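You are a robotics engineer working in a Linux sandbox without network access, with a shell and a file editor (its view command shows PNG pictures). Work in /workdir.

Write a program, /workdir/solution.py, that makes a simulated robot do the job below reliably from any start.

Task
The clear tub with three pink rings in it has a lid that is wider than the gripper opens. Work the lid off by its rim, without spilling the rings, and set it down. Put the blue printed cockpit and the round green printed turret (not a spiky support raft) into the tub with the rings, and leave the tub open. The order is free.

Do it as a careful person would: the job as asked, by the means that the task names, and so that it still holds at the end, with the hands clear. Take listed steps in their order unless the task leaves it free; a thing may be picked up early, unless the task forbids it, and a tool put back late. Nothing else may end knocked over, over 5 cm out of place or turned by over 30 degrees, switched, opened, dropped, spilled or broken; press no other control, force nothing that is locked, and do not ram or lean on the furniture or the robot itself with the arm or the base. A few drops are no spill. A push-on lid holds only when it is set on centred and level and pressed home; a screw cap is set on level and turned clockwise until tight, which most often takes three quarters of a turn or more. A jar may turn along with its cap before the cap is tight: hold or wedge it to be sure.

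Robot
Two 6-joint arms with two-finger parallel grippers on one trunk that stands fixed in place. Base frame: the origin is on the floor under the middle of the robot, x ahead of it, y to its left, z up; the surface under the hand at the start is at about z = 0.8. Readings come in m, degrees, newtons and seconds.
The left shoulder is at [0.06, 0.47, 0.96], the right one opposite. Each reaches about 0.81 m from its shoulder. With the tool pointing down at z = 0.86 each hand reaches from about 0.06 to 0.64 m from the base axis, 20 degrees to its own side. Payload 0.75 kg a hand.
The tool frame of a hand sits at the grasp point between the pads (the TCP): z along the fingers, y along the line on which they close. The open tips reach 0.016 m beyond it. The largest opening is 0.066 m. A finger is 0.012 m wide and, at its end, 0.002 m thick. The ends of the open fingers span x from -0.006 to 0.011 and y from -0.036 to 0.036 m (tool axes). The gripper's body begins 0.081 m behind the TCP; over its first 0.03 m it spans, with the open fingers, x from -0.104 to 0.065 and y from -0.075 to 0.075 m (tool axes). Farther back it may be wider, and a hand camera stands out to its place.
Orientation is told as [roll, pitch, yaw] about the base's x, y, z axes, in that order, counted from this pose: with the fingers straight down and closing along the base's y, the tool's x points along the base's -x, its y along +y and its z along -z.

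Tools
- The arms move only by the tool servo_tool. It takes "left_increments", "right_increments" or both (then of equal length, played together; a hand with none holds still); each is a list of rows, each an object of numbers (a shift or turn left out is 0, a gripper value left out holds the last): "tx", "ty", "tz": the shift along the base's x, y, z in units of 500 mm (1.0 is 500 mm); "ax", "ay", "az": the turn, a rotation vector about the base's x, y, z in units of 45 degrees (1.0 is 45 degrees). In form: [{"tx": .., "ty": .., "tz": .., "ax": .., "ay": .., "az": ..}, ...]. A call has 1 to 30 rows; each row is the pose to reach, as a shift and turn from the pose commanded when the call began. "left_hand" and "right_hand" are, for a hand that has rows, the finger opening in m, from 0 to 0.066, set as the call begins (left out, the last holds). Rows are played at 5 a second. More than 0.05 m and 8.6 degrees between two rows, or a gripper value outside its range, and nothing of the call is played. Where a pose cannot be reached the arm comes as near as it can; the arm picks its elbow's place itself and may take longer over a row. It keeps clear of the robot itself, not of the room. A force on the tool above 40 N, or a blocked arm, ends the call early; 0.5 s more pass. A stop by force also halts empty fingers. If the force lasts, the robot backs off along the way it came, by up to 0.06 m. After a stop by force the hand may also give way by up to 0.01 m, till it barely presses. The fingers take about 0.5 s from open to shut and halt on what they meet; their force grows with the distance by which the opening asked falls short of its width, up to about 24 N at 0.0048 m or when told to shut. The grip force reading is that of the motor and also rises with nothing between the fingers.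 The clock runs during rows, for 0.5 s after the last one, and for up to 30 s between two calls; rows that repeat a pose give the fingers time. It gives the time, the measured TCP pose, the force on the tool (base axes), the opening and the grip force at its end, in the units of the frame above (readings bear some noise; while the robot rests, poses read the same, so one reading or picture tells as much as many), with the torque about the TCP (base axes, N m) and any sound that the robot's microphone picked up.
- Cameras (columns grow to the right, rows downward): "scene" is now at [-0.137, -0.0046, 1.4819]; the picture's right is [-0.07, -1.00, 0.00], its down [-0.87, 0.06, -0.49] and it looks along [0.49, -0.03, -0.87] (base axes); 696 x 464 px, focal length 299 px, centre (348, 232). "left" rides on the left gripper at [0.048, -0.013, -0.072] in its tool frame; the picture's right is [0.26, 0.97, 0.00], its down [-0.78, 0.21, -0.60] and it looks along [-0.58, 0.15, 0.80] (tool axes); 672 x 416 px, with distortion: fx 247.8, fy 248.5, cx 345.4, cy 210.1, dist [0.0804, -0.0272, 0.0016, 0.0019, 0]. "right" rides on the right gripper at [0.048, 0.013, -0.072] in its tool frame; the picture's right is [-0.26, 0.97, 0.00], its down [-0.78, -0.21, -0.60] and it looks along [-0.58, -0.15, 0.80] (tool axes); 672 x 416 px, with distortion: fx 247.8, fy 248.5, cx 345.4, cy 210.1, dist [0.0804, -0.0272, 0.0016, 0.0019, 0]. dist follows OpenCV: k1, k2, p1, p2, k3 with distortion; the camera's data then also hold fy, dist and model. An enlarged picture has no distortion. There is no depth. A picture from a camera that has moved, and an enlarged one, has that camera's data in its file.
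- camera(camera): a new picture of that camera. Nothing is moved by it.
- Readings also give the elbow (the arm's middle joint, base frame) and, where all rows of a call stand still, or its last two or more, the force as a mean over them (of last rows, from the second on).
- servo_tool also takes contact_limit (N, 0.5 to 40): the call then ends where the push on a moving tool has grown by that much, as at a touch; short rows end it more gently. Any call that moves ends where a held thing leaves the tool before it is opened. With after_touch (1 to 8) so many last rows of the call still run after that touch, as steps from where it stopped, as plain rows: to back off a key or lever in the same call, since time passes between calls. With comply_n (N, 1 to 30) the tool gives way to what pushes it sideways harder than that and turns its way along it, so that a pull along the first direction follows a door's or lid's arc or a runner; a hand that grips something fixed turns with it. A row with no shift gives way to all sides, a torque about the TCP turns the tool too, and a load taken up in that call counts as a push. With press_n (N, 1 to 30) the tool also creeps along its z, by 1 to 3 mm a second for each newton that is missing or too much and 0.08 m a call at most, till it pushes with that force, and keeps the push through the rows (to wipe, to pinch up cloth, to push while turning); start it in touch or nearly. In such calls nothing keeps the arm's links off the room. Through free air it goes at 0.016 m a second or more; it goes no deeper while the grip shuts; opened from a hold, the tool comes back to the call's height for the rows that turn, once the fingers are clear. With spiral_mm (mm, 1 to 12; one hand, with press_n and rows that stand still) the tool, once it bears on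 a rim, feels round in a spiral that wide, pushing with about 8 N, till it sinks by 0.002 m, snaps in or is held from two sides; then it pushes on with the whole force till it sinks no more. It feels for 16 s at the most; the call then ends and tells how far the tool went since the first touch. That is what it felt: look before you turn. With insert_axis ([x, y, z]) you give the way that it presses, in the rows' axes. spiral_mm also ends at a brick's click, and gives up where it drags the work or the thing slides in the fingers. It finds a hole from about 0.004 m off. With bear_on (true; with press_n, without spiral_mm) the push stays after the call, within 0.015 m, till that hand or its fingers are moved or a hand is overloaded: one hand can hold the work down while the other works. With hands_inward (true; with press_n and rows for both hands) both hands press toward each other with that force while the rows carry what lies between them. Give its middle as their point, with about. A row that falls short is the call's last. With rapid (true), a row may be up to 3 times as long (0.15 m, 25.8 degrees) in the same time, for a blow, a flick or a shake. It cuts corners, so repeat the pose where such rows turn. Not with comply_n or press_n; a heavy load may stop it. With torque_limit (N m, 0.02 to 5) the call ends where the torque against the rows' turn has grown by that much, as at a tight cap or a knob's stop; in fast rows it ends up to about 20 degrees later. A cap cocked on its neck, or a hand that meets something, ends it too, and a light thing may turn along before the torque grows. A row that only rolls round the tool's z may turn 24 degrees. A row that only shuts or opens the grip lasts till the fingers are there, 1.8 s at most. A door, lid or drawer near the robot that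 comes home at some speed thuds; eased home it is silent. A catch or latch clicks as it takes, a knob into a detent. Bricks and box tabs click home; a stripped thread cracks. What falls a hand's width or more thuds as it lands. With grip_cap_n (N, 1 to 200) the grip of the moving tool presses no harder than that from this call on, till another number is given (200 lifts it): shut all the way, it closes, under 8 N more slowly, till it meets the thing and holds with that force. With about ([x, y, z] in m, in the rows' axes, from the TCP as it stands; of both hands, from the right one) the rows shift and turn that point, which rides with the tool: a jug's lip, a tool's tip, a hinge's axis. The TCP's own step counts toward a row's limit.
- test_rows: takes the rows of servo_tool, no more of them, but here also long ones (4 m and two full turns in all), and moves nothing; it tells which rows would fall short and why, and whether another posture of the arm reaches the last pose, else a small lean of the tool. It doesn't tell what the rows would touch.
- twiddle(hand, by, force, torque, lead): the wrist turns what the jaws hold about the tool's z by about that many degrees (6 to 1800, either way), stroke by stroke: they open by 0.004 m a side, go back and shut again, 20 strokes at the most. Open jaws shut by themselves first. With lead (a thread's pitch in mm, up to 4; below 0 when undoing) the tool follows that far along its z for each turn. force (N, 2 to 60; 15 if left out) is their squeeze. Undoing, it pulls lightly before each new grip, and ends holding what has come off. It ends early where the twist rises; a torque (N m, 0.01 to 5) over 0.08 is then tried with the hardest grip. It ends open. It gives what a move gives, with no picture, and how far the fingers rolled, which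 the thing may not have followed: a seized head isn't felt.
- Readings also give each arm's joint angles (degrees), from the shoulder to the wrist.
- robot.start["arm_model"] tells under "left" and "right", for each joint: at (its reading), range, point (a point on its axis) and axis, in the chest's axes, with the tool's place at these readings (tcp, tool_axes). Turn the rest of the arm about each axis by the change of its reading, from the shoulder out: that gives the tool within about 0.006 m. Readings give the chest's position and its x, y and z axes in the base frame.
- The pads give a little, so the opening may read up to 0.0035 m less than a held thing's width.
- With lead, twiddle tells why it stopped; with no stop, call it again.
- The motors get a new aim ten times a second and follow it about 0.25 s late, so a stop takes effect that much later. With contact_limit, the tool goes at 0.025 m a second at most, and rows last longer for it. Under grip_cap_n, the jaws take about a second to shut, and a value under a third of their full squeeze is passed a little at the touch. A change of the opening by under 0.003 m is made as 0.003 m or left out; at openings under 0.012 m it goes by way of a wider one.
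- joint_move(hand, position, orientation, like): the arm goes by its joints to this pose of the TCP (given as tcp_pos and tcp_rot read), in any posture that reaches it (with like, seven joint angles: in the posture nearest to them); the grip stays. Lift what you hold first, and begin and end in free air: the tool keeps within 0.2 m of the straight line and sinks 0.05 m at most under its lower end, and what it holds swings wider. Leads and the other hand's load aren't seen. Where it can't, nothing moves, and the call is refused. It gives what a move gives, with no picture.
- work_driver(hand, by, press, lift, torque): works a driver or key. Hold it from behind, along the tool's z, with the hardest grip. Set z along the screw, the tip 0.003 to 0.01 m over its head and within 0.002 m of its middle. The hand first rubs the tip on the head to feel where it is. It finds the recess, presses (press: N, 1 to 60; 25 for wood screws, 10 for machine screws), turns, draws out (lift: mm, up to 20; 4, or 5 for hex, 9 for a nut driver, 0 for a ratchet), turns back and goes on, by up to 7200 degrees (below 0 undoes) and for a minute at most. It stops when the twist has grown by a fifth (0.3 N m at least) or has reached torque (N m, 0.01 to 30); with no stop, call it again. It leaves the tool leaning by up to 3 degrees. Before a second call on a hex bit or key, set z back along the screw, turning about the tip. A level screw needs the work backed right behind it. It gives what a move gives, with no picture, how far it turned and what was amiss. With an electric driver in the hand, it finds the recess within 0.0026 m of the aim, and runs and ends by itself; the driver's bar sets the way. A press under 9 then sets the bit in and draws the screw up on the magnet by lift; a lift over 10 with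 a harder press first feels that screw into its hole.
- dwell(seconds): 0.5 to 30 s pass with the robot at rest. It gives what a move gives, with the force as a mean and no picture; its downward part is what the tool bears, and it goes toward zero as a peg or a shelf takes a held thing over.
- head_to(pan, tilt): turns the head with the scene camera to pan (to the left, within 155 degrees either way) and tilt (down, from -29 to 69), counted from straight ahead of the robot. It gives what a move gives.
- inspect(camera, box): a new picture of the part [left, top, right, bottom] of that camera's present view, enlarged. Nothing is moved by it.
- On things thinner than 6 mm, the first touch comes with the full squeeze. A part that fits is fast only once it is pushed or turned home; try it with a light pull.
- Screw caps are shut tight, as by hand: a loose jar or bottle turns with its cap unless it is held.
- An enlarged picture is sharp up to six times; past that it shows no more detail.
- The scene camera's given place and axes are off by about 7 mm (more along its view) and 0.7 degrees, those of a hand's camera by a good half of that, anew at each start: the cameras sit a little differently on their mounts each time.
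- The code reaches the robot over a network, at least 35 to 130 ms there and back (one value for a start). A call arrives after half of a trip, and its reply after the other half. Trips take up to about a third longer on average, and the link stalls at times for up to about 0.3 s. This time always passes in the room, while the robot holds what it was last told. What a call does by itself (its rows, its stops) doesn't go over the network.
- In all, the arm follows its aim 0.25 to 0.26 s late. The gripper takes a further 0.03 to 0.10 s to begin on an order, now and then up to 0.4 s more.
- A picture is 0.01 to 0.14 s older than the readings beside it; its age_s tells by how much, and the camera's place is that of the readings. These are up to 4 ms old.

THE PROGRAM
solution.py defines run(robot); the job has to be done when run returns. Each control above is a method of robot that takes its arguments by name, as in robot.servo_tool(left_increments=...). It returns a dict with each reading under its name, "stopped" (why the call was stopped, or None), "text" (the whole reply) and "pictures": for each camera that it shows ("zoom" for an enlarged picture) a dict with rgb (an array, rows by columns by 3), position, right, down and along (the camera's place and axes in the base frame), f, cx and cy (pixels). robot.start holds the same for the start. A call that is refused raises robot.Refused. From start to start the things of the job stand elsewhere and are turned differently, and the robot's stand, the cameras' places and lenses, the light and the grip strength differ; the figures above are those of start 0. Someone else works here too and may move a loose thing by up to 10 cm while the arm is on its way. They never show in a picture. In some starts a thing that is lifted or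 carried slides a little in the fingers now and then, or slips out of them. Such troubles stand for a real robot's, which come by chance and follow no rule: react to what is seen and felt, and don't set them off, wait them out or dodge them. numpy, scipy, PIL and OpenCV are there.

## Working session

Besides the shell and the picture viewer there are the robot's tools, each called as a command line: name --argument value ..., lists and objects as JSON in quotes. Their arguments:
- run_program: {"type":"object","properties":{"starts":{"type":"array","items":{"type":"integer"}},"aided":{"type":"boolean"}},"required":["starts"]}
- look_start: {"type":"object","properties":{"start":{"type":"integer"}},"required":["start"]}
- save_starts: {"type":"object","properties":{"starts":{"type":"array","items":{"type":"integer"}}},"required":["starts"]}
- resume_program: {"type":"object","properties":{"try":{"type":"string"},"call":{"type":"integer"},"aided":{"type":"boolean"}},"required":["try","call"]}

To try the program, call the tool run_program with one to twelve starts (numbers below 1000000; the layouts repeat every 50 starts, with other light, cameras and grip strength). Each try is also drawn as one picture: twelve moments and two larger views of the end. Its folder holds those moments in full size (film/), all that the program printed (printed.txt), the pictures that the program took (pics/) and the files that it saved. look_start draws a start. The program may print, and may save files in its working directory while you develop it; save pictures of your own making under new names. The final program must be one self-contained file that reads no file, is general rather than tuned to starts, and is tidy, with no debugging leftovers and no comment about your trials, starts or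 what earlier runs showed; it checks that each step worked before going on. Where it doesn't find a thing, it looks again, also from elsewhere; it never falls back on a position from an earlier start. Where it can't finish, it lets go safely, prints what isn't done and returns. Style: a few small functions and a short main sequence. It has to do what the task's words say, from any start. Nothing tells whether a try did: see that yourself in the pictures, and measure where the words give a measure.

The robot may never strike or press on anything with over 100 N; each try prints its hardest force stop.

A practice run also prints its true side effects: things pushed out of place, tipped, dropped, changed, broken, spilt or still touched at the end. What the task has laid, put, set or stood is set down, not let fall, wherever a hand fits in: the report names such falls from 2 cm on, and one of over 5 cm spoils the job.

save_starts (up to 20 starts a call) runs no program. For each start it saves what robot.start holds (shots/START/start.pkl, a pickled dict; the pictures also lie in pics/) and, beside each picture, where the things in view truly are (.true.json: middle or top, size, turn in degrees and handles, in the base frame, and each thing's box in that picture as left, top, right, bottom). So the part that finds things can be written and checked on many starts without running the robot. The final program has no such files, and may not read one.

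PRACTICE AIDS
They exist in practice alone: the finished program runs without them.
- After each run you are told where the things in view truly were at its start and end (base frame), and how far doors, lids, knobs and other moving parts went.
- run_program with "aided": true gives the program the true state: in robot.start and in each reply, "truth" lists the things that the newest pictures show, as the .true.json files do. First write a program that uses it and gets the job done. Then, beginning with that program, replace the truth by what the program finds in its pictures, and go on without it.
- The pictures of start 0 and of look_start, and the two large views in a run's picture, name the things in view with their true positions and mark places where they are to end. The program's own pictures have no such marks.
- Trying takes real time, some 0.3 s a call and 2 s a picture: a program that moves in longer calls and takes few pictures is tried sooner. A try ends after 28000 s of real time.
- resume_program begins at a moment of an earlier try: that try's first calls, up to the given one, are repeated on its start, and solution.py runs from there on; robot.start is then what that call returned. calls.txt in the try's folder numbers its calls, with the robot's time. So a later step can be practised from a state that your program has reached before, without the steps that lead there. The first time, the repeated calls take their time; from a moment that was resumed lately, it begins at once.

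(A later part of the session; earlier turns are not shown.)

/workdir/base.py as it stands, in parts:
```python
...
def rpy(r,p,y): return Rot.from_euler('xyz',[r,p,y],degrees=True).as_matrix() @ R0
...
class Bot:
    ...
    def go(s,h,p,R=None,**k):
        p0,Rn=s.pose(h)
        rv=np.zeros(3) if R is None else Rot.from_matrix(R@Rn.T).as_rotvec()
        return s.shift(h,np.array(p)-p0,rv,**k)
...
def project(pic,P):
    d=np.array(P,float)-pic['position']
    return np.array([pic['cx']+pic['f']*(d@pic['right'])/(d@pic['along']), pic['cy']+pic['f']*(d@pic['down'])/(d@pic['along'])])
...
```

run_program --starts '[1,3]' --aided true

```text
start 1: the program ran to its end; ended at 44 s after 43 calls; force stops 0; side effects: print tub/cap is still touched; picture: runs/011_start1/film.png
truly, at the start (base frame, m): print tub middle [0.33, -0.2, 0.836], turned -90.0 degrees; printed cockpit middle [0.328, 0.091, 0.812], turned -130.0 degrees; printed turret middle [0.423, 0.075, 0.814], turned 180.0 degrees; print tub lid middle [0.33, -0.2, 0.87], turned -90.0 degrees; printed collar middle [0.293, -0.201, 0.825], turned -91.0 degrees; printed collar middle [0.294, -0.149, 0.825], turned -91.0 degrees; printed collar middle [0.293, -0.253, 0.825], turned -91.0 degrees; support raft middle [0.485, 0.105, 0.81], turned -110.0 degrees; turret print middle [0.59, 0.032, 0.921], turned -90.0 degrees; cockpit print middle [0.59, -0.03, 0.918], turned -90.0 degrees; loaded build plate middle [0.59, 0.0, 0.856], turned -90.0 degrees; printed cockpit middle [0.57, 0.21, 0.814], turned -70.0 degrees; plastic scraper middle [0.548, -0.159, 0.803], turned -15.0 degrees; printed hull middle [0.55, -0.33, 0.815], turned -90.0 degrees; steel parts tray middle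 [0.57, 0.25, 0.81], turned -88.0 degrees; support raft middle [0.485, -0.425, 0.812], turned -50.0 degrees
truly, at the end (base frame, m): print tub middle [0.332, -0.204, 0.836], turned -90.0 degrees; printed cockpit middle [0.328, 0.091, 0.812], turned -130.0 degrees; printed turret middle [0.423, 0.075, 0.814], turned 180.0 degrees; print tub lid middle [0.331, -0.201, 0.953], turned -89.0 degrees; printed collar middle [0.295, -0.256, 0.825], turned -91.0 degrees; printed collar middle [0.296, -0.205, 0.825], turned -91.0 degrees; printed collar middle [0.296, -0.152, 0.825], turned -91.0 degrees; support raft middle [0.485, 0.105, 0.81], turned -110.0 degrees; cockpit print middle [0.59, -0.03, 0.918], turned -90.0 degrees; turret print middle [0.59, 0.032, 0.921], turned -90.0 degrees; loaded build plate middle [0.59, 0.0, 0.856], turned -90.0 degrees; support raft middle [0.485, -0.425, 0.812], turned -50.0 degrees; printed hull middle [0.55, -0.33, 0.815], turned -90.0 degrees; plastic scraper middle [0.548, -0.159, 0.803], turned -15.0 degrees; printed cockpit middle [0.57, 0.21, 0.814], turned -70.0 degrees; beaker middle [0.59, -0.5, 0.845], turned -90.0 degrees
, 92.9] F [-3.1, -16.1, 4.5] M [0.29, -0.1, -0.13] w 0.0657 g 0.1 J [-3, 17, 0, 139, 71, 66, -153] 
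 left t 17.0 p [0.347, -0.0983, 0.8568] r [-0.1, -55.2, -89.9] F [-8.5, 16.6, 7.3] M [-0.03, 0.15, -0.05] w 0.0659 g 0.2 J [55, 43, 0, 81, 78, 29, -99] 
      [('tub', [0.333, -0.202, 0.836], -89.0, 0), ('lid', [0.333, -0.202, 0.87], -89.0, 0)]
   A [ 0.3479 -0.2953  0.8388] B [ 0.2822 -0.2989  0.8428] [-9.6, -11.9, 7.6] [-0.31, -0.28, -0.62] [-7.8, 16.6, 6.8]
      [('tub', [0.334, -0.202, 0.836], -88.0, 0), ('lid', [0.334, -0.202, 0.87], -88.0, 0)]
   >> heard: pop
   A [ 0.3497 -0.2949  0.8388] B [ 0.2843 -0.2986  0.8461] [-9.0, -16.4, 7.8] [-0.34, -0.42, -0.61] [-8.1, 17.4, 6.3]
      [('tub', [0.335, -0.202, 0.836], -88.0, 0), ('lid', [0.335, -0.201, 0.872], -88.0, 1)]
      [('tub', [0.334, -0.203, 0.836], -88.0, 0), ('lid', [0.334, -0.203, 0.871], -88.0, 0)]
 right t 30.9 p [0.33, -0.3064, 0.8779] r [70.2, 0.1, -0.4] F [6.3, -8.1, 2.0] M [0.13, 0.06, 0.32] w 0.0359 g 0.1 J [-5, 19, 0, 138, 78, 74, -67] 
      [('tub', [0.335, -0.204, 0.836], -88.0, 0), ('lid', [0.335, -0.203, 0.871], -88.0, 0)]
 right t 33.9 p [0.3291, -0.3039, 0.8776] r [70.2, 0.2, -0.2] F [4.4, -2.8, 1.0] M [0.2, 0.0, 0.21] w 0.0359 g 0.1 J [-5, 19, 0, 138, 78, 73, -67] 
 right t 35.7 p [0.3291, -0.3038, 0.8773] r [70.1, 0.2, -0.3] F [3.3, -1.5, 2.0] M [0.33, 0.06, 0.16] w 0.0131 g 33.0 J [-5, 20, 0, 138, 78, 73, -67] 
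      [('tub', [0.335, -0.196, 0.836], -88.0, 0), ('lid', [0.335, -0.197, 0.872], -88.0, 1)]
 right t 37.6 p [0.3289, -0.3035, 0.9019] r [70.0, 0.7, -0.4] F [9.0, -1.0, -9.1] M [-0.15, -0.18, -0.21] w 0.0116 g 33.2 J [-4, 14, 0, 138, 77, 74, -61] 
      [('tub', [0.334, -0.196, 0.836], -89.0, 0), ('lid', [0.335, -0.196, 0.885], -89.0, 8)]
 right t 39.5 p [0.3259, -0.3028, 0.9303] r [70.0, 1.5, -0.4] F [-2.5, 0.5, -9.7] M [-0.17, -0.18, -0.32] w 0.0103 g 33.5 J [-4, 8, 0, 138, 75, 76, -54] 
      [('tub', [0.333, -0.199, 0.836], -89.0, 0), ('lid', [0.332, -0.199, 0.9], -89.0, 16)]
 right t 41.5 p [0.3257, -0.303, 0.9588] r [69.9, 1.8, -0.4] F [-2.7, 0.5, -10.1] M [-0.27, -0.15, -0.29] w 0.0101 g 32.4 J [-4, 3, 0, 137, 73, 78, -47] 
      [('tub', [0.332, -0.204, 0.836], -90.0, 0), ('lid', [0.332, -0.201, 0.924], -89.0, 19)]
 right t 43.4 p [0.3256, -0.303, 0.9883] r [69.9, 1.7, -0.2] F [-2.0, 2.0, -10.9] M [-0.21, -0.15, -0.33] w 0.0101 g 33.0 J [-4, -2, 0, 135, 72, 80, -40] 
      [('tub', [0.332, -0.204, 0.836], -90.0, 0), ('lid', [0.331, -0.201, 0.953], -89.0, 20)]

start 3: the program ran to its end; ended at 45 s after 49 calls; force stops 0; side effects: print tub/cap is still touched; picture: runs/011_start3/film.png
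truly, at the start (base frame, m): print tub middle [0.33, -0.1, 0.836], turned -90.0 degrees; printed cockpit middle [0.245, 0.162, 0.812], turned -73.0 degrees; printed turret middle [0.466, 0.134, 0.814], turned 128.0 degrees; print tub lid middle [0.33, -0.1, 0.87], turned -90.0 degrees; printed collar middle [0.293, -0.153, 0.825], turned -91.0 degrees; printed collar middle [0.293, -0.101, 0.825], turned -91.0 degrees; printed collar middle [0.294, -0.049, 0.825], turned -91.0 degrees; support raft middle [0.485, -0.325, 0.812], turned -50.0 degrees; printed hull middle [0.55, -0.23, 0.815], turned -90.0 degrees; plastic scraper middle [0.548, -0.059, 0.803], turned -15.0 degrees; cockpit print middle [0.59, 0.07, 0.918], turned -90.0 degrees; turret print middle [0.59, 0.132, 0.921], turned -90.0 degrees; support raft middle [0.485, 0.205, 0.81], turned -110.0 degrees; loaded build plate middle [0.59, 0.1, 0.856], turned -90.0 degrees; sanding block middle [0.654, -0.12, 0.815], turned -90.0 degrees; beaker middle [0.59, -0.4, 0.845], turned -90.0 degrees
truly, at the end (base frame, m): print tub middle [0.331, -0.108, 0.836], turned -93.0 degrees; printed cockpit middle [0.245, 0.162, 0.812], turned -73.0 degrees; printed turret middle [0.466, 0.134, 0.814], turned 128.0 degrees; print tub lid middle [0.339, -0.104, 0.945], turned -92.0 degrees; printed collar middle [0.291, -0.159, 0.825], turned -94.0 degrees; printed collar middle [0.295, -0.106, 0.825], turned -94.0 degrees; printed collar middle [0.298, -0.054, 0.825], turned -94.0 degrees; support raft middle [0.485, 0.205, 0.81], turned -110.0 degrees; cockpit print middle [0.59, 0.07, 0.918], turned -90.0 degrees; turret print middle [0.59, 0.132, 0.921], turned -90.0 degrees; loaded build plate middle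 [0.59, 0.1, 0.856], turned -90.0 degrees; support raft middle [0.485, -0.325, 0.812], turned -50.0 degrees; printed hull middle [0.55, -0.23, 0.815], turned -90.0 degrees; plastic scraper middle [0.548, -0.059, 0.803], turned -15.0 degrees; printed cockpit middle [0.57, 0.31, 0.814], turned -70.0 degrees; beaker middle [0.59, -0.4, 0.845], turned -90.0 degrees
, -0.37, -0.63] [-6.9, 15.2, 6.3]
      [('tub', [0.333, -0.101, 0.836], -91.0, 0), ('lid', [0.333, -0.101, 0.87], -91.0, 0)]
   A [ 0.3469 -0.1954  0.8394] B [ 0.2824 -0.1997  0.8475] [-12.8, -16.0, 10.9] [-0.34, -0.37, -0.71] [-6.6, 16.1, 7.4]
      [('tub', [0.334, -0.101, 0.836], -91.0, 0), ('lid', [0.334, -0.101, 0.87], -91.0, 0)]
   A [ 0.3472 -0.195   0.8393] B [ 0.283  -0.1995  0.8509] [-12.7, -15.9, 10.3] [-0.34, -0.52, -0.65] [-5.0, 15.3, 6.7]
      [('tub', [0.334, -0.101, 0.836], -91.0, 0), ('lid', [0.334, -0.101, 0.87], -91.0, 0)]
   >> heard: pop
   A [ 0.3474 -0.1943  0.8386] B [ 0.2837 -0.1987  0.8542] [-11.3, -17.1, 10.6] [-0.39, -0.43, -0.62] [-5.0, 15.8, 7.7]
      [('tub', [0.334, -0.101, 0.836], -91.0, 0), ('lid', [0.335, -0.1, 0.871], -91.0, 0)]
      [('tub', [0.331, -0.105, 0.836], -91.0, 0), ('lid', [0.331, -0.105, 0.871], -91.0, 0)]
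 right t 32.7 p [0.3305, -0.2086, 0.881] r [69.9, -0.1, -0.3] F [-5.5, -9.5, -2.6] M [0.15, 0.07, 0.28] w 0.036 g 0.0 J [15, 19, 0, 136, 96, 65, -64] 
      [('tub', [0.332, -0.105, 0.836], -91.0, 0), ('lid', [0.332, -0.104, 0.871], -92.0, 0)]
 right t 35.5 p [0.3303, -0.2066, 0.8814] r [69.9, -0.3, -0.1] F [-2.9, -3.2, -2.4] M [0.23, 0.04, 0.22] w 0.0361 g 0.1 J [16, 19, 0, 136, 96, 65, -64] 
 right t 37.2 p [0.3307, -0.2064, 0.8818] r [69.9, -0.9, 0.0] F [-3.8, -3.3, -0.2] M [0.13, -0.19, -0.01] w 0.0139 g 32.8 J [16, 19, 0, 136, 96, 65, -65] 
      [('tub', [0.332, -0.097, 0.836], -91.0, 0), ('lid', [0.333, -0.097, 0.872], -91.0, 1)]
 right t 39.0 p [0.3297, -0.2051, 0.9076] r [70.0, 0.0, 0.0] F [-1.1, 0.0, -10.1] M [0.47, 0.01, 0.03] w 0.0123 g 33.3 J [16, 14, 0, 136, 93, 65, -58] 
      [('tub', [0.332, -0.096, 0.836], -92.0, 0), ('lid', [0.333, -0.096, 0.885], -92.0, 8)]
 right t 40.9 p [0.3297, -0.2049, 0.9385] r [70.0, 0.1, 0.2] F [0.1, 0.4, -10.1] M [0.47, -0.03, 0.13] w 0.0106 g 32.4 J [16, 8, 0, 135, 90, 65, -51] 
      [('tub', [0.331, -0.099, 0.836], -92.0, 0), ('lid', [0.333, -0.099, 0.901], -92.0, 16)]
 right t 42.7 p [0.3317, -0.2048, 0.9652] r [69.7, 0.5, 0.0] F [-0.1, -0.1, -11.2] M [0.19, 0.07, 0.01] w 0.0099 g 33.6 J [16, 4, 0, 133, 87, 65, -43] 
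      [('tub', [0.331, -0.107, 0.836], -93.0, 0), ('lid', [0.336, -0.103, 0.917], -92.0, 22)]
 right t 44.5 p [0.3334, -0.2051, 0.9943] r [69.5, 0.4, -0.1] F [-0.1, 2.3, -9.9] M [-0.15, -0.13, -0.38] w 0.0099 g 33.7 J [16, 0, 0, 131, 84, 65, -36] 
      [('tub', [0.331, -0.108, 0.836], -93.0, 0), ('lid', [0.339, -0.104, 0.945], -92.0, 23)]
```

```bash
cd /workdir; head -14 runs/011_start3/printed.txt | cut -c1-200; head -4 runs/011_start1/printed.txt | cut -c1-200; ls runs/011_start3/pics/*.png
```

```text
      [('tub', [0.329, -0.104, 0.836], -91.0, 0), ('lid', [0.329, -0.104, 0.87], -91.0, 0)]
 right t 15.4 p [0.3145, -0.2129, 0.8558] r [0.9, -59.8, 93.7] F [-11.5, -16.8, 10.7] M [0.22, -0.07, 0.02] w 0.0655 g 0.0 J [18, 18, 0, 136, 87, 58, -149] 
 left t 15.4 p [0.3496, 0.0039, 0.8572] r [0.6, -55.1, -90.0] F [-5.5, 14.2, 5.7] M [-0.12, 0.27, -0.14] w 0.0659 g 0.0 J [46, 31, 0, 104, 93, 34, -122] 
      [('tub', [0.333, -0.102, 0.836], -91.0, 0), ('lid', [0.333, -0.102, 0.87], -91.0, 0)]
   A [ 0.3466 -0.1959  0.8393] B [ 0.2814 -0.2006  0.8434] [-12.7, -13.7, 10.3] [-0.35, -0.37, -0.63] [-6.9, 15.2, 6.3]
      [('tub', [0.333, -0.101, 0.836], -91.0, 0), ('lid', [0.333, -0.101, 0.87], -91.0, 0)]
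   A [ 0.3469 -0.1954  0.8394] B [ 0.2824 -0.1997  0.8475] [-12.8, -16.0, 10.9] [-0.34, -0.37, -0.71] [-6.6, 16.1, 7.4]
      [('tub', [0.334, -0.101, 0.836], -91.0, 0), ('lid', [0.334, -0.101, 0.87], -91.0, 0)]
   A [ 0.3472 -0.195   0.8393] B [ 0.283  -0.1995  0.8509] [-12.7, -15.9, 10.3] [-0.34, -0.52, -0.65] [-5.0, 15.3, 6.7]
      [('tub', [0.334, -0.101, 0.836], -91.0, 0), ('lid', [0.334, -0.101, 0.87], -91.0, 0)]
   >> heard: pop
   A [ 0.3474 -0.1943  0.8386] B [ 0.2837 -0.1987  0.8542] [-11.3, -17.1, 10.6] [-0.39, -0.43, -0.62] [-5.0, 15.8, 7.7]
      [('tub', [0.334, -0.101, 0.836], -91.0, 0), ('lid', [0.335, -0.1, 0.871], -91.0, 0)]
      [('tub', [0.331, -0.105, 0.836], -91.0, 0), ('lid', [0.331, -0.105, 0.871], -91.0, 0)]
      [('tub', [0.33, -0.203, 0.836], -90.0, 0), ('lid', [0.33, -0.203, 0.87], -90.0, 0)]
 right t 17.0 p [0.3157, -0.3114, 0.8553] r [0.8, -60.1, 92.9] F [-3.1, -16.1, 4.5] M [0.29, -0.1, -0.13] w 0.0657 g 0.1 J [-3, 17, 0, 139, 71, 66, -153] 
 left t 17.0 p [0.347, -0.0983, 0.8568] r [-0.1, -55.2, -89.9] F [-8.5, 16.6, 7.3] M [-0.03, 0.15, -0.05] w 0.0659 g 0.2 J [55, 43, 0, 81, 78, 29, -99] 
      [('tub', [0.333, -0.202, 0.836], -89.0, 0), ('lid', [0.333, -0.202, 0.87], -89.0, 0)]
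runs/011_start3/pics/000_left.png
runs/011_start3/pics/000_right.png
runs/011_start3/pics/000_scene.png
runs/011_start3/pics/011_zoom.png
runs/011_start3/pics/015_zoom.png
runs/011_start3/pics/016_right.png
runs/011_start3/pics/017_zoom.png
runs/011_start3/pics/019_zoom.png
runs/011_start3/pics/021_zoom.png
runs/011_start3/pics/024_zoom.png
runs/011_start3/pics/026_zoom.png
runs/011_start3/pics/027_right.png
runs/011_start3/pics/028_zoom.png
runs/011_start3/pics/031_zoom.png
runs/011_start3/pics/041_zoom.png
runs/011_start3/pics/045_zoom.png
runs/011_start3/pics/048_zoom.png
runs/011_start3/pics/050_zoom.png
runs/011_start3/pics/052_zoom.png
runs/011_start3/pics/055_zoom.png
runs/011_start3/pics/056_right.png
```

View /workdir/runs/011_start3/film.png

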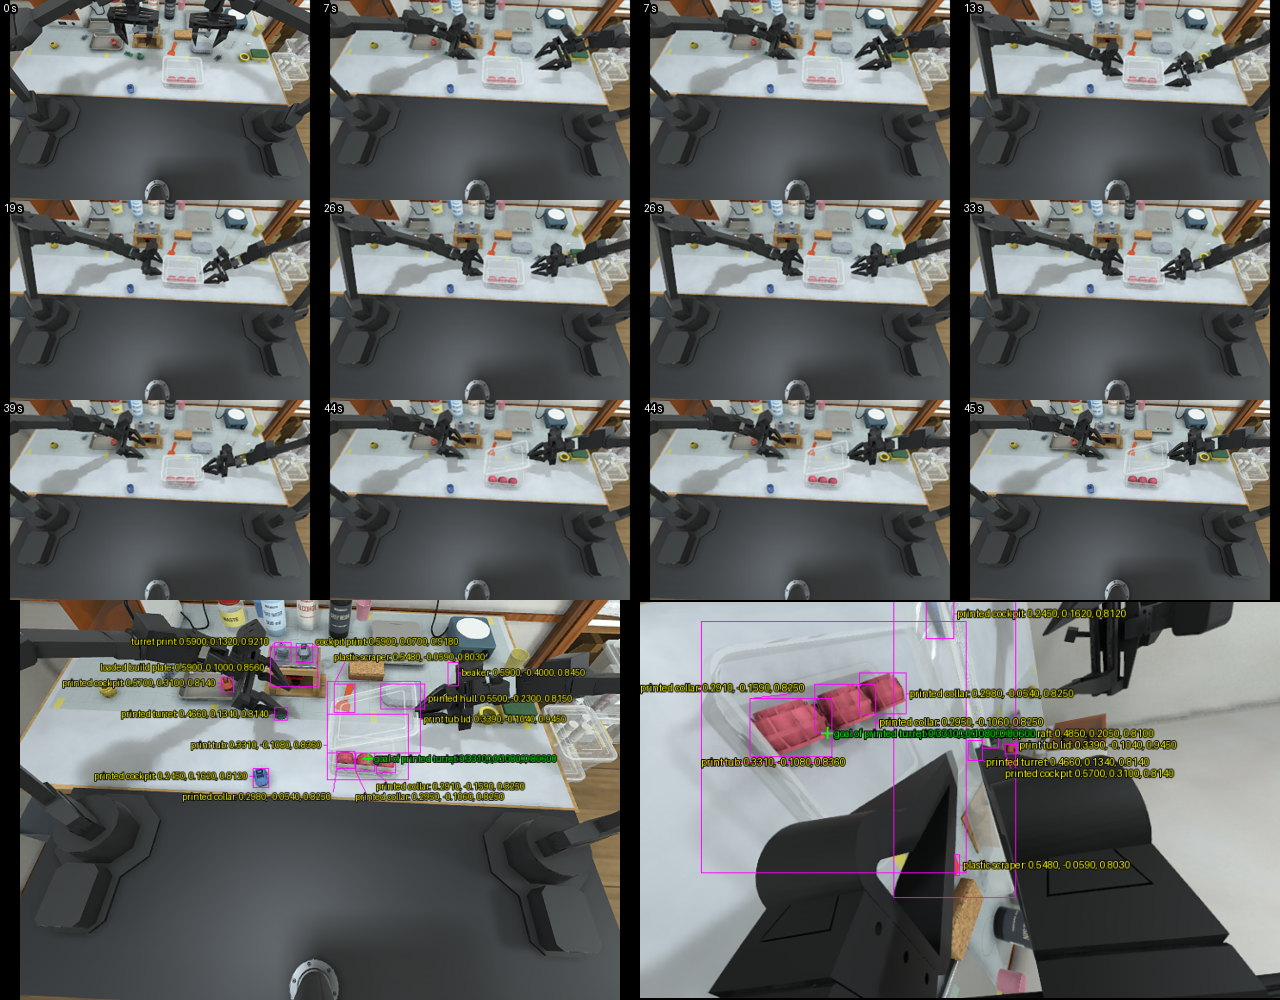

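```bash
cd /workdir; cat > tab2.py <<'E'
import json,glob,numpy as np
for s in range(20):
    T={}
    for f in glob.glob(f'shots/{s}/pics/*.true.json'):
        d=json.load(open(f)); d=d if isinstance(d,list) else d.get('things',d)
        for t in d: T[(t['name'],tuple(t['centre']))]=t
    T=list(T.values())
    tub=np.array([t for t in T if t['name']=='print tub'][0]['centre'])
    o=[]
    for t in T:
        c=np.array(t['centre'])
        if t['name'] in('printed turret','printed cockpit') and c[2]<0.8135+0.001*(t['name']=='printed turret') and not (abs(c[0]-tub[0]-0.24)<0.003 and abs(c[1]-tub[1]-0.41)<0.003):
            o.append((t['name'][8:11],c[:2].round(3).tolist(),(c-tub)[:2].round(3).tolist(),t['yaw'],'L%.2f R%.2f'%(np.hypot(c[0]-.06,c[1]-.47),np.hypot(c[0]-.06,c[1]+.47))))
    print(s,tub[:2],sorted(o))
    if s==1:
        for t in T: print('    ',t['name'],(np.array(t['centre'])-[tub[0],tub[1],0]).round(3),t['size'],t['yaw'],t['foot_top_z'])
E
python3 tab2.py
```

```text
0 [ 0.33 -0.1 ] [('coc', [0.375, 0.044], [0.045, 0.144], -170.0, 'L0.53 R0.60'), ('tur', [0.401, 0.211], [0.071, 0.311], -140.0, 'L0.43 R0.76')]
1 [ 0.33 -0.2 ] [('coc', [0.328, 0.091], [-0.002, 0.291], -130.0, 'L0.46 R0.62'), ('tur', [0.423, 0.075], [0.093, 0.275], 180.0, 'L0.54 R0.65')]
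     print tub [0.    0.    0.836] [0.189, 0.154, 0.072] -90.0 [0.8, 0.872]
     printed cockpit [-0.002  0.291  0.812] [0.032, 0.053, 0.024] -130.0 [0.8, 0.824]
     printed turret [0.093 0.275 0.814] [0.038, 0.037, 0.029] 180.0 [0.8, 0.829]
     print tub lid [0.   0.   0.87] [0.205, 0.17, 0.011] -90.0 [0.864, 0.875]
     printed collar [-0.037 -0.001  0.825] [0.046, 0.044, 0.029] -91.0 [0.803, 0.847]
     printed collar [-0.036  0.051  0.825] [0.046, 0.044, 0.029] -91.0 [0.803, 0.847]
     printed collar [-0.037 -0.053  0.825] [0.046, 0.044, 0.029] -91.0 [0.803, 0.847]
     support raft [0.155 0.305 0.81 ] [0.05, 0.028, 0.02] -110.0 [0.8, 0.82]
     turret print [0.26  0.232 0.921] [0.042, 0.044, 0.037] -90.0 [0.902, 0.939]
     cockpit print [0.26  0.17  0.918] [0.042, 0.044, 0.031] -90.0 [0.902, 0.933]
     loaded build plate [0.26  0.2   0.856] [0.132, 0.08, 0.092] -90.0 [0.81, 0.902]
     printed cockpit [0.24  0.41  0.814] [0.03, 0.048, 0.022] -70.0 [0.803, 0.825]
     plastic scraper [0.218 0.041 0.803] [0.112, 0.048, 0.006] -15.0 [0.8, 0.806]
     printed hull [ 0.22  -0.13   0.815] [0.13, 0.078, 0.03] -90.0 [0.8, 0.83]
     steel parts tray [0.24 0.45 0.81] [0.192, 0.132, 0.02] -88.0 [0.8, 0.82]
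     support raft [ 0.155 -0.225  0.812] [0.05, 0.028, 0.024] -50.0 [0.8, 0.824]
2 [ 0.38 -0.15] [('coc', [0.381, 0.054], [0.001, 0.204], 29.0, 'L0.53 R0.61'), ('tur', [0.418, 0.213], [0.038, 0.363], 50.0, 'L0.44 R0.77')]
3 [ 0.33 -0.1 ] [('coc', [0.245, 0.162], [-0.085, 0.262], -73.0, 'L0.36 R0.66'), ('tur', [0.466, 0.134], [0.136, 0.234], 128.0, 'L0.53 R0.73')]
4 [ 0.38 -0.1 ] [('coc', [0.345, 0.037], [-0.035, 0.137], -180.0, 'L0.52 R0.58'), ('tur', [0.491, 0.271], [0.111, 0.371], 19.0, 'L0.47 R0.86')]
5 [ 0.38 -0.2 ] [('coc', [0.365, -0.005], [-0.015, 0.195], -169.0, 'L0.56 R0.56'), ('tur', [0.397, 0.114], [0.017, 0.314], -174.0, 'L0.49 R0.67')]
6 [ 0.43 -0.15] [('coc', [0.347, 0.07], [-0.083, 0.22], 85.0, 'L0.49 R0.61'), ('tur', [0.385, 0.162], [-0.045, 0.312], 78.0, 'L0.45 R0.71')]
7 [ 0.38 -0.2 ] [('coc', [0.274, 0.133], [-0.106, 0.333], 63.0, 'L0.40 R0.64'), ('tur', [0.471, 0.124], [0.091, 0.324], 72.0, 'L0.54 R0.72')]
8 [ 0.38 -0.2 ] [('coc', [0.352, 0.168], [-0.028, 0.368], -38.0, 'L0.42 R0.70'), ('tur', [0.562, 0.015], [0.182, 0.215], -23.0, 'L0.68 R0.70')]
9 [ 0.38 -0.15] [('coc', [0.429, 0.038], [0.049, 0.188], -86.0, 'L0.57 R0.63'), ('tur', [0.344, 0.021], [-0.036, 0.171], -38.0, 'L0.53 R0.57')]
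10 [ 0.43 -0.2 ] [('coc', [0.336, 0.071], [-0.094, 0.271], -162.0, 'L0.49 R0.61'), ('tur', [0.557, -0.052], [0.127, 0.148], -82.0, 'L0.72 R0.65')]
11 [ 0.33 -0.2 ] [('coc', [0.377, 0.183], [0.047, 0.383], -128.0, 'L0.43 R0.73'), ('tur', [0.418, -0.027], [0.088, 0.173], 63.0, 'L0.61 R0.57')]
12 [ 0.38 -0.15] [('coc', [0.331, 0.171], [-0.049, 0.321], 83.0, 'L0.40 R0.70'), ('tur', [0.455, 0.218], [0.075, 0.368], -94.0, 'L0.47 R0.79')]
13 [ 0.43 -0.1 ] [('coc', [0.546, 0.071], [0.116, 0.171], 169.0, 'L0.63 R0.73'), ('tur', [0.603, 0.046], [0.173, 0.146], 112.0, 'L0.69 R0.75')]
14 [ 0.33 -0.15] [('coc', [0.224, 0.191], [-0.106, 0.341], -75.0, 'L0.32 R0.68'), ('tur', [0.447, -0.026], [0.117, 0.124], -137.0, 'L0.63 R0.59')]
15 [ 0.33 -0.2 ] [('coc', [0.386, 0.148], [0.056, 0.348], 174.0, 'L0.46 R0.70'), ('tur', [0.387, -0.003], [0.057, 0.197], 112.0, 'L0.58 R0.57')]
16 [ 0.38 -0.15] [('coc', [0.274, 0.18], [-0.106, 0.33], -35.0, 'L0.36 R0.68'), ('tur', [0.365, 0.166], [-0.015, 0.316], -99.0, 'L0.43 R0.71')]
17 [ 0.38 -0.15] [('coc', [0.367, 0.182], [-0.013, 0.332], -173.0, 'L0.42 R0.72'), ('tur', [0.401, 0.002], [0.021, 0.152], 48.0, 'L0.58 R0.58')]
18 [ 0.38 -0.2 ] [('coc', [0.382, 0.082], [0.002, 0.282], -177.0, 'L0.50 R0.64'), ('tur', [0.442, -0.056], [0.062, 0.144], 116.0, 'L0.65 R0.56')]
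19 [ 0.38 -0.2 ] [('coc', [0.346, -0.049], [-0.034, 0.151], -27.0, 'L0.59 R0.51'), ('tur', [0.412, 0.142], [0.032, 0.342], -45.0, 'L0.48 R0.71')]
```

```bash
cd /workdir; cat > e10.py <<'E'
def run(robot):
    b=Bot(robot)
    tub=[np.array(t['centre']) for t in robot.start['truth'] if t['name']=='print tub'][0]
    b.go('left',[0.28,0.45,1.06],rpy(0,0,0)); b.go('right',[0.28,-0.45,1.06],rpy(0,0,0))
    robot.head_to(pan=0,tilt=53)
    r=robot.camera(camera='scene'); pic=r['pictures']['scene']; out={'scene':pic,'truth':r['truth']}
    def z(P,half):
        u,v=project(pic,P)
        return robot.inspect(camera='scene',box=[int(u-half),int(v-half*2/3),int(u+half),int(v+half*2/3)])['pictures']['zoom']
    out['tub']=z(tub,70)
    out['parts']=z(tub+[0.03,0.25,-0.02],90)
    pickle.dump(out,open('data.pkl','wb'))
E
cat base.py e10.py > solution.py
```

```text
(no output)
```

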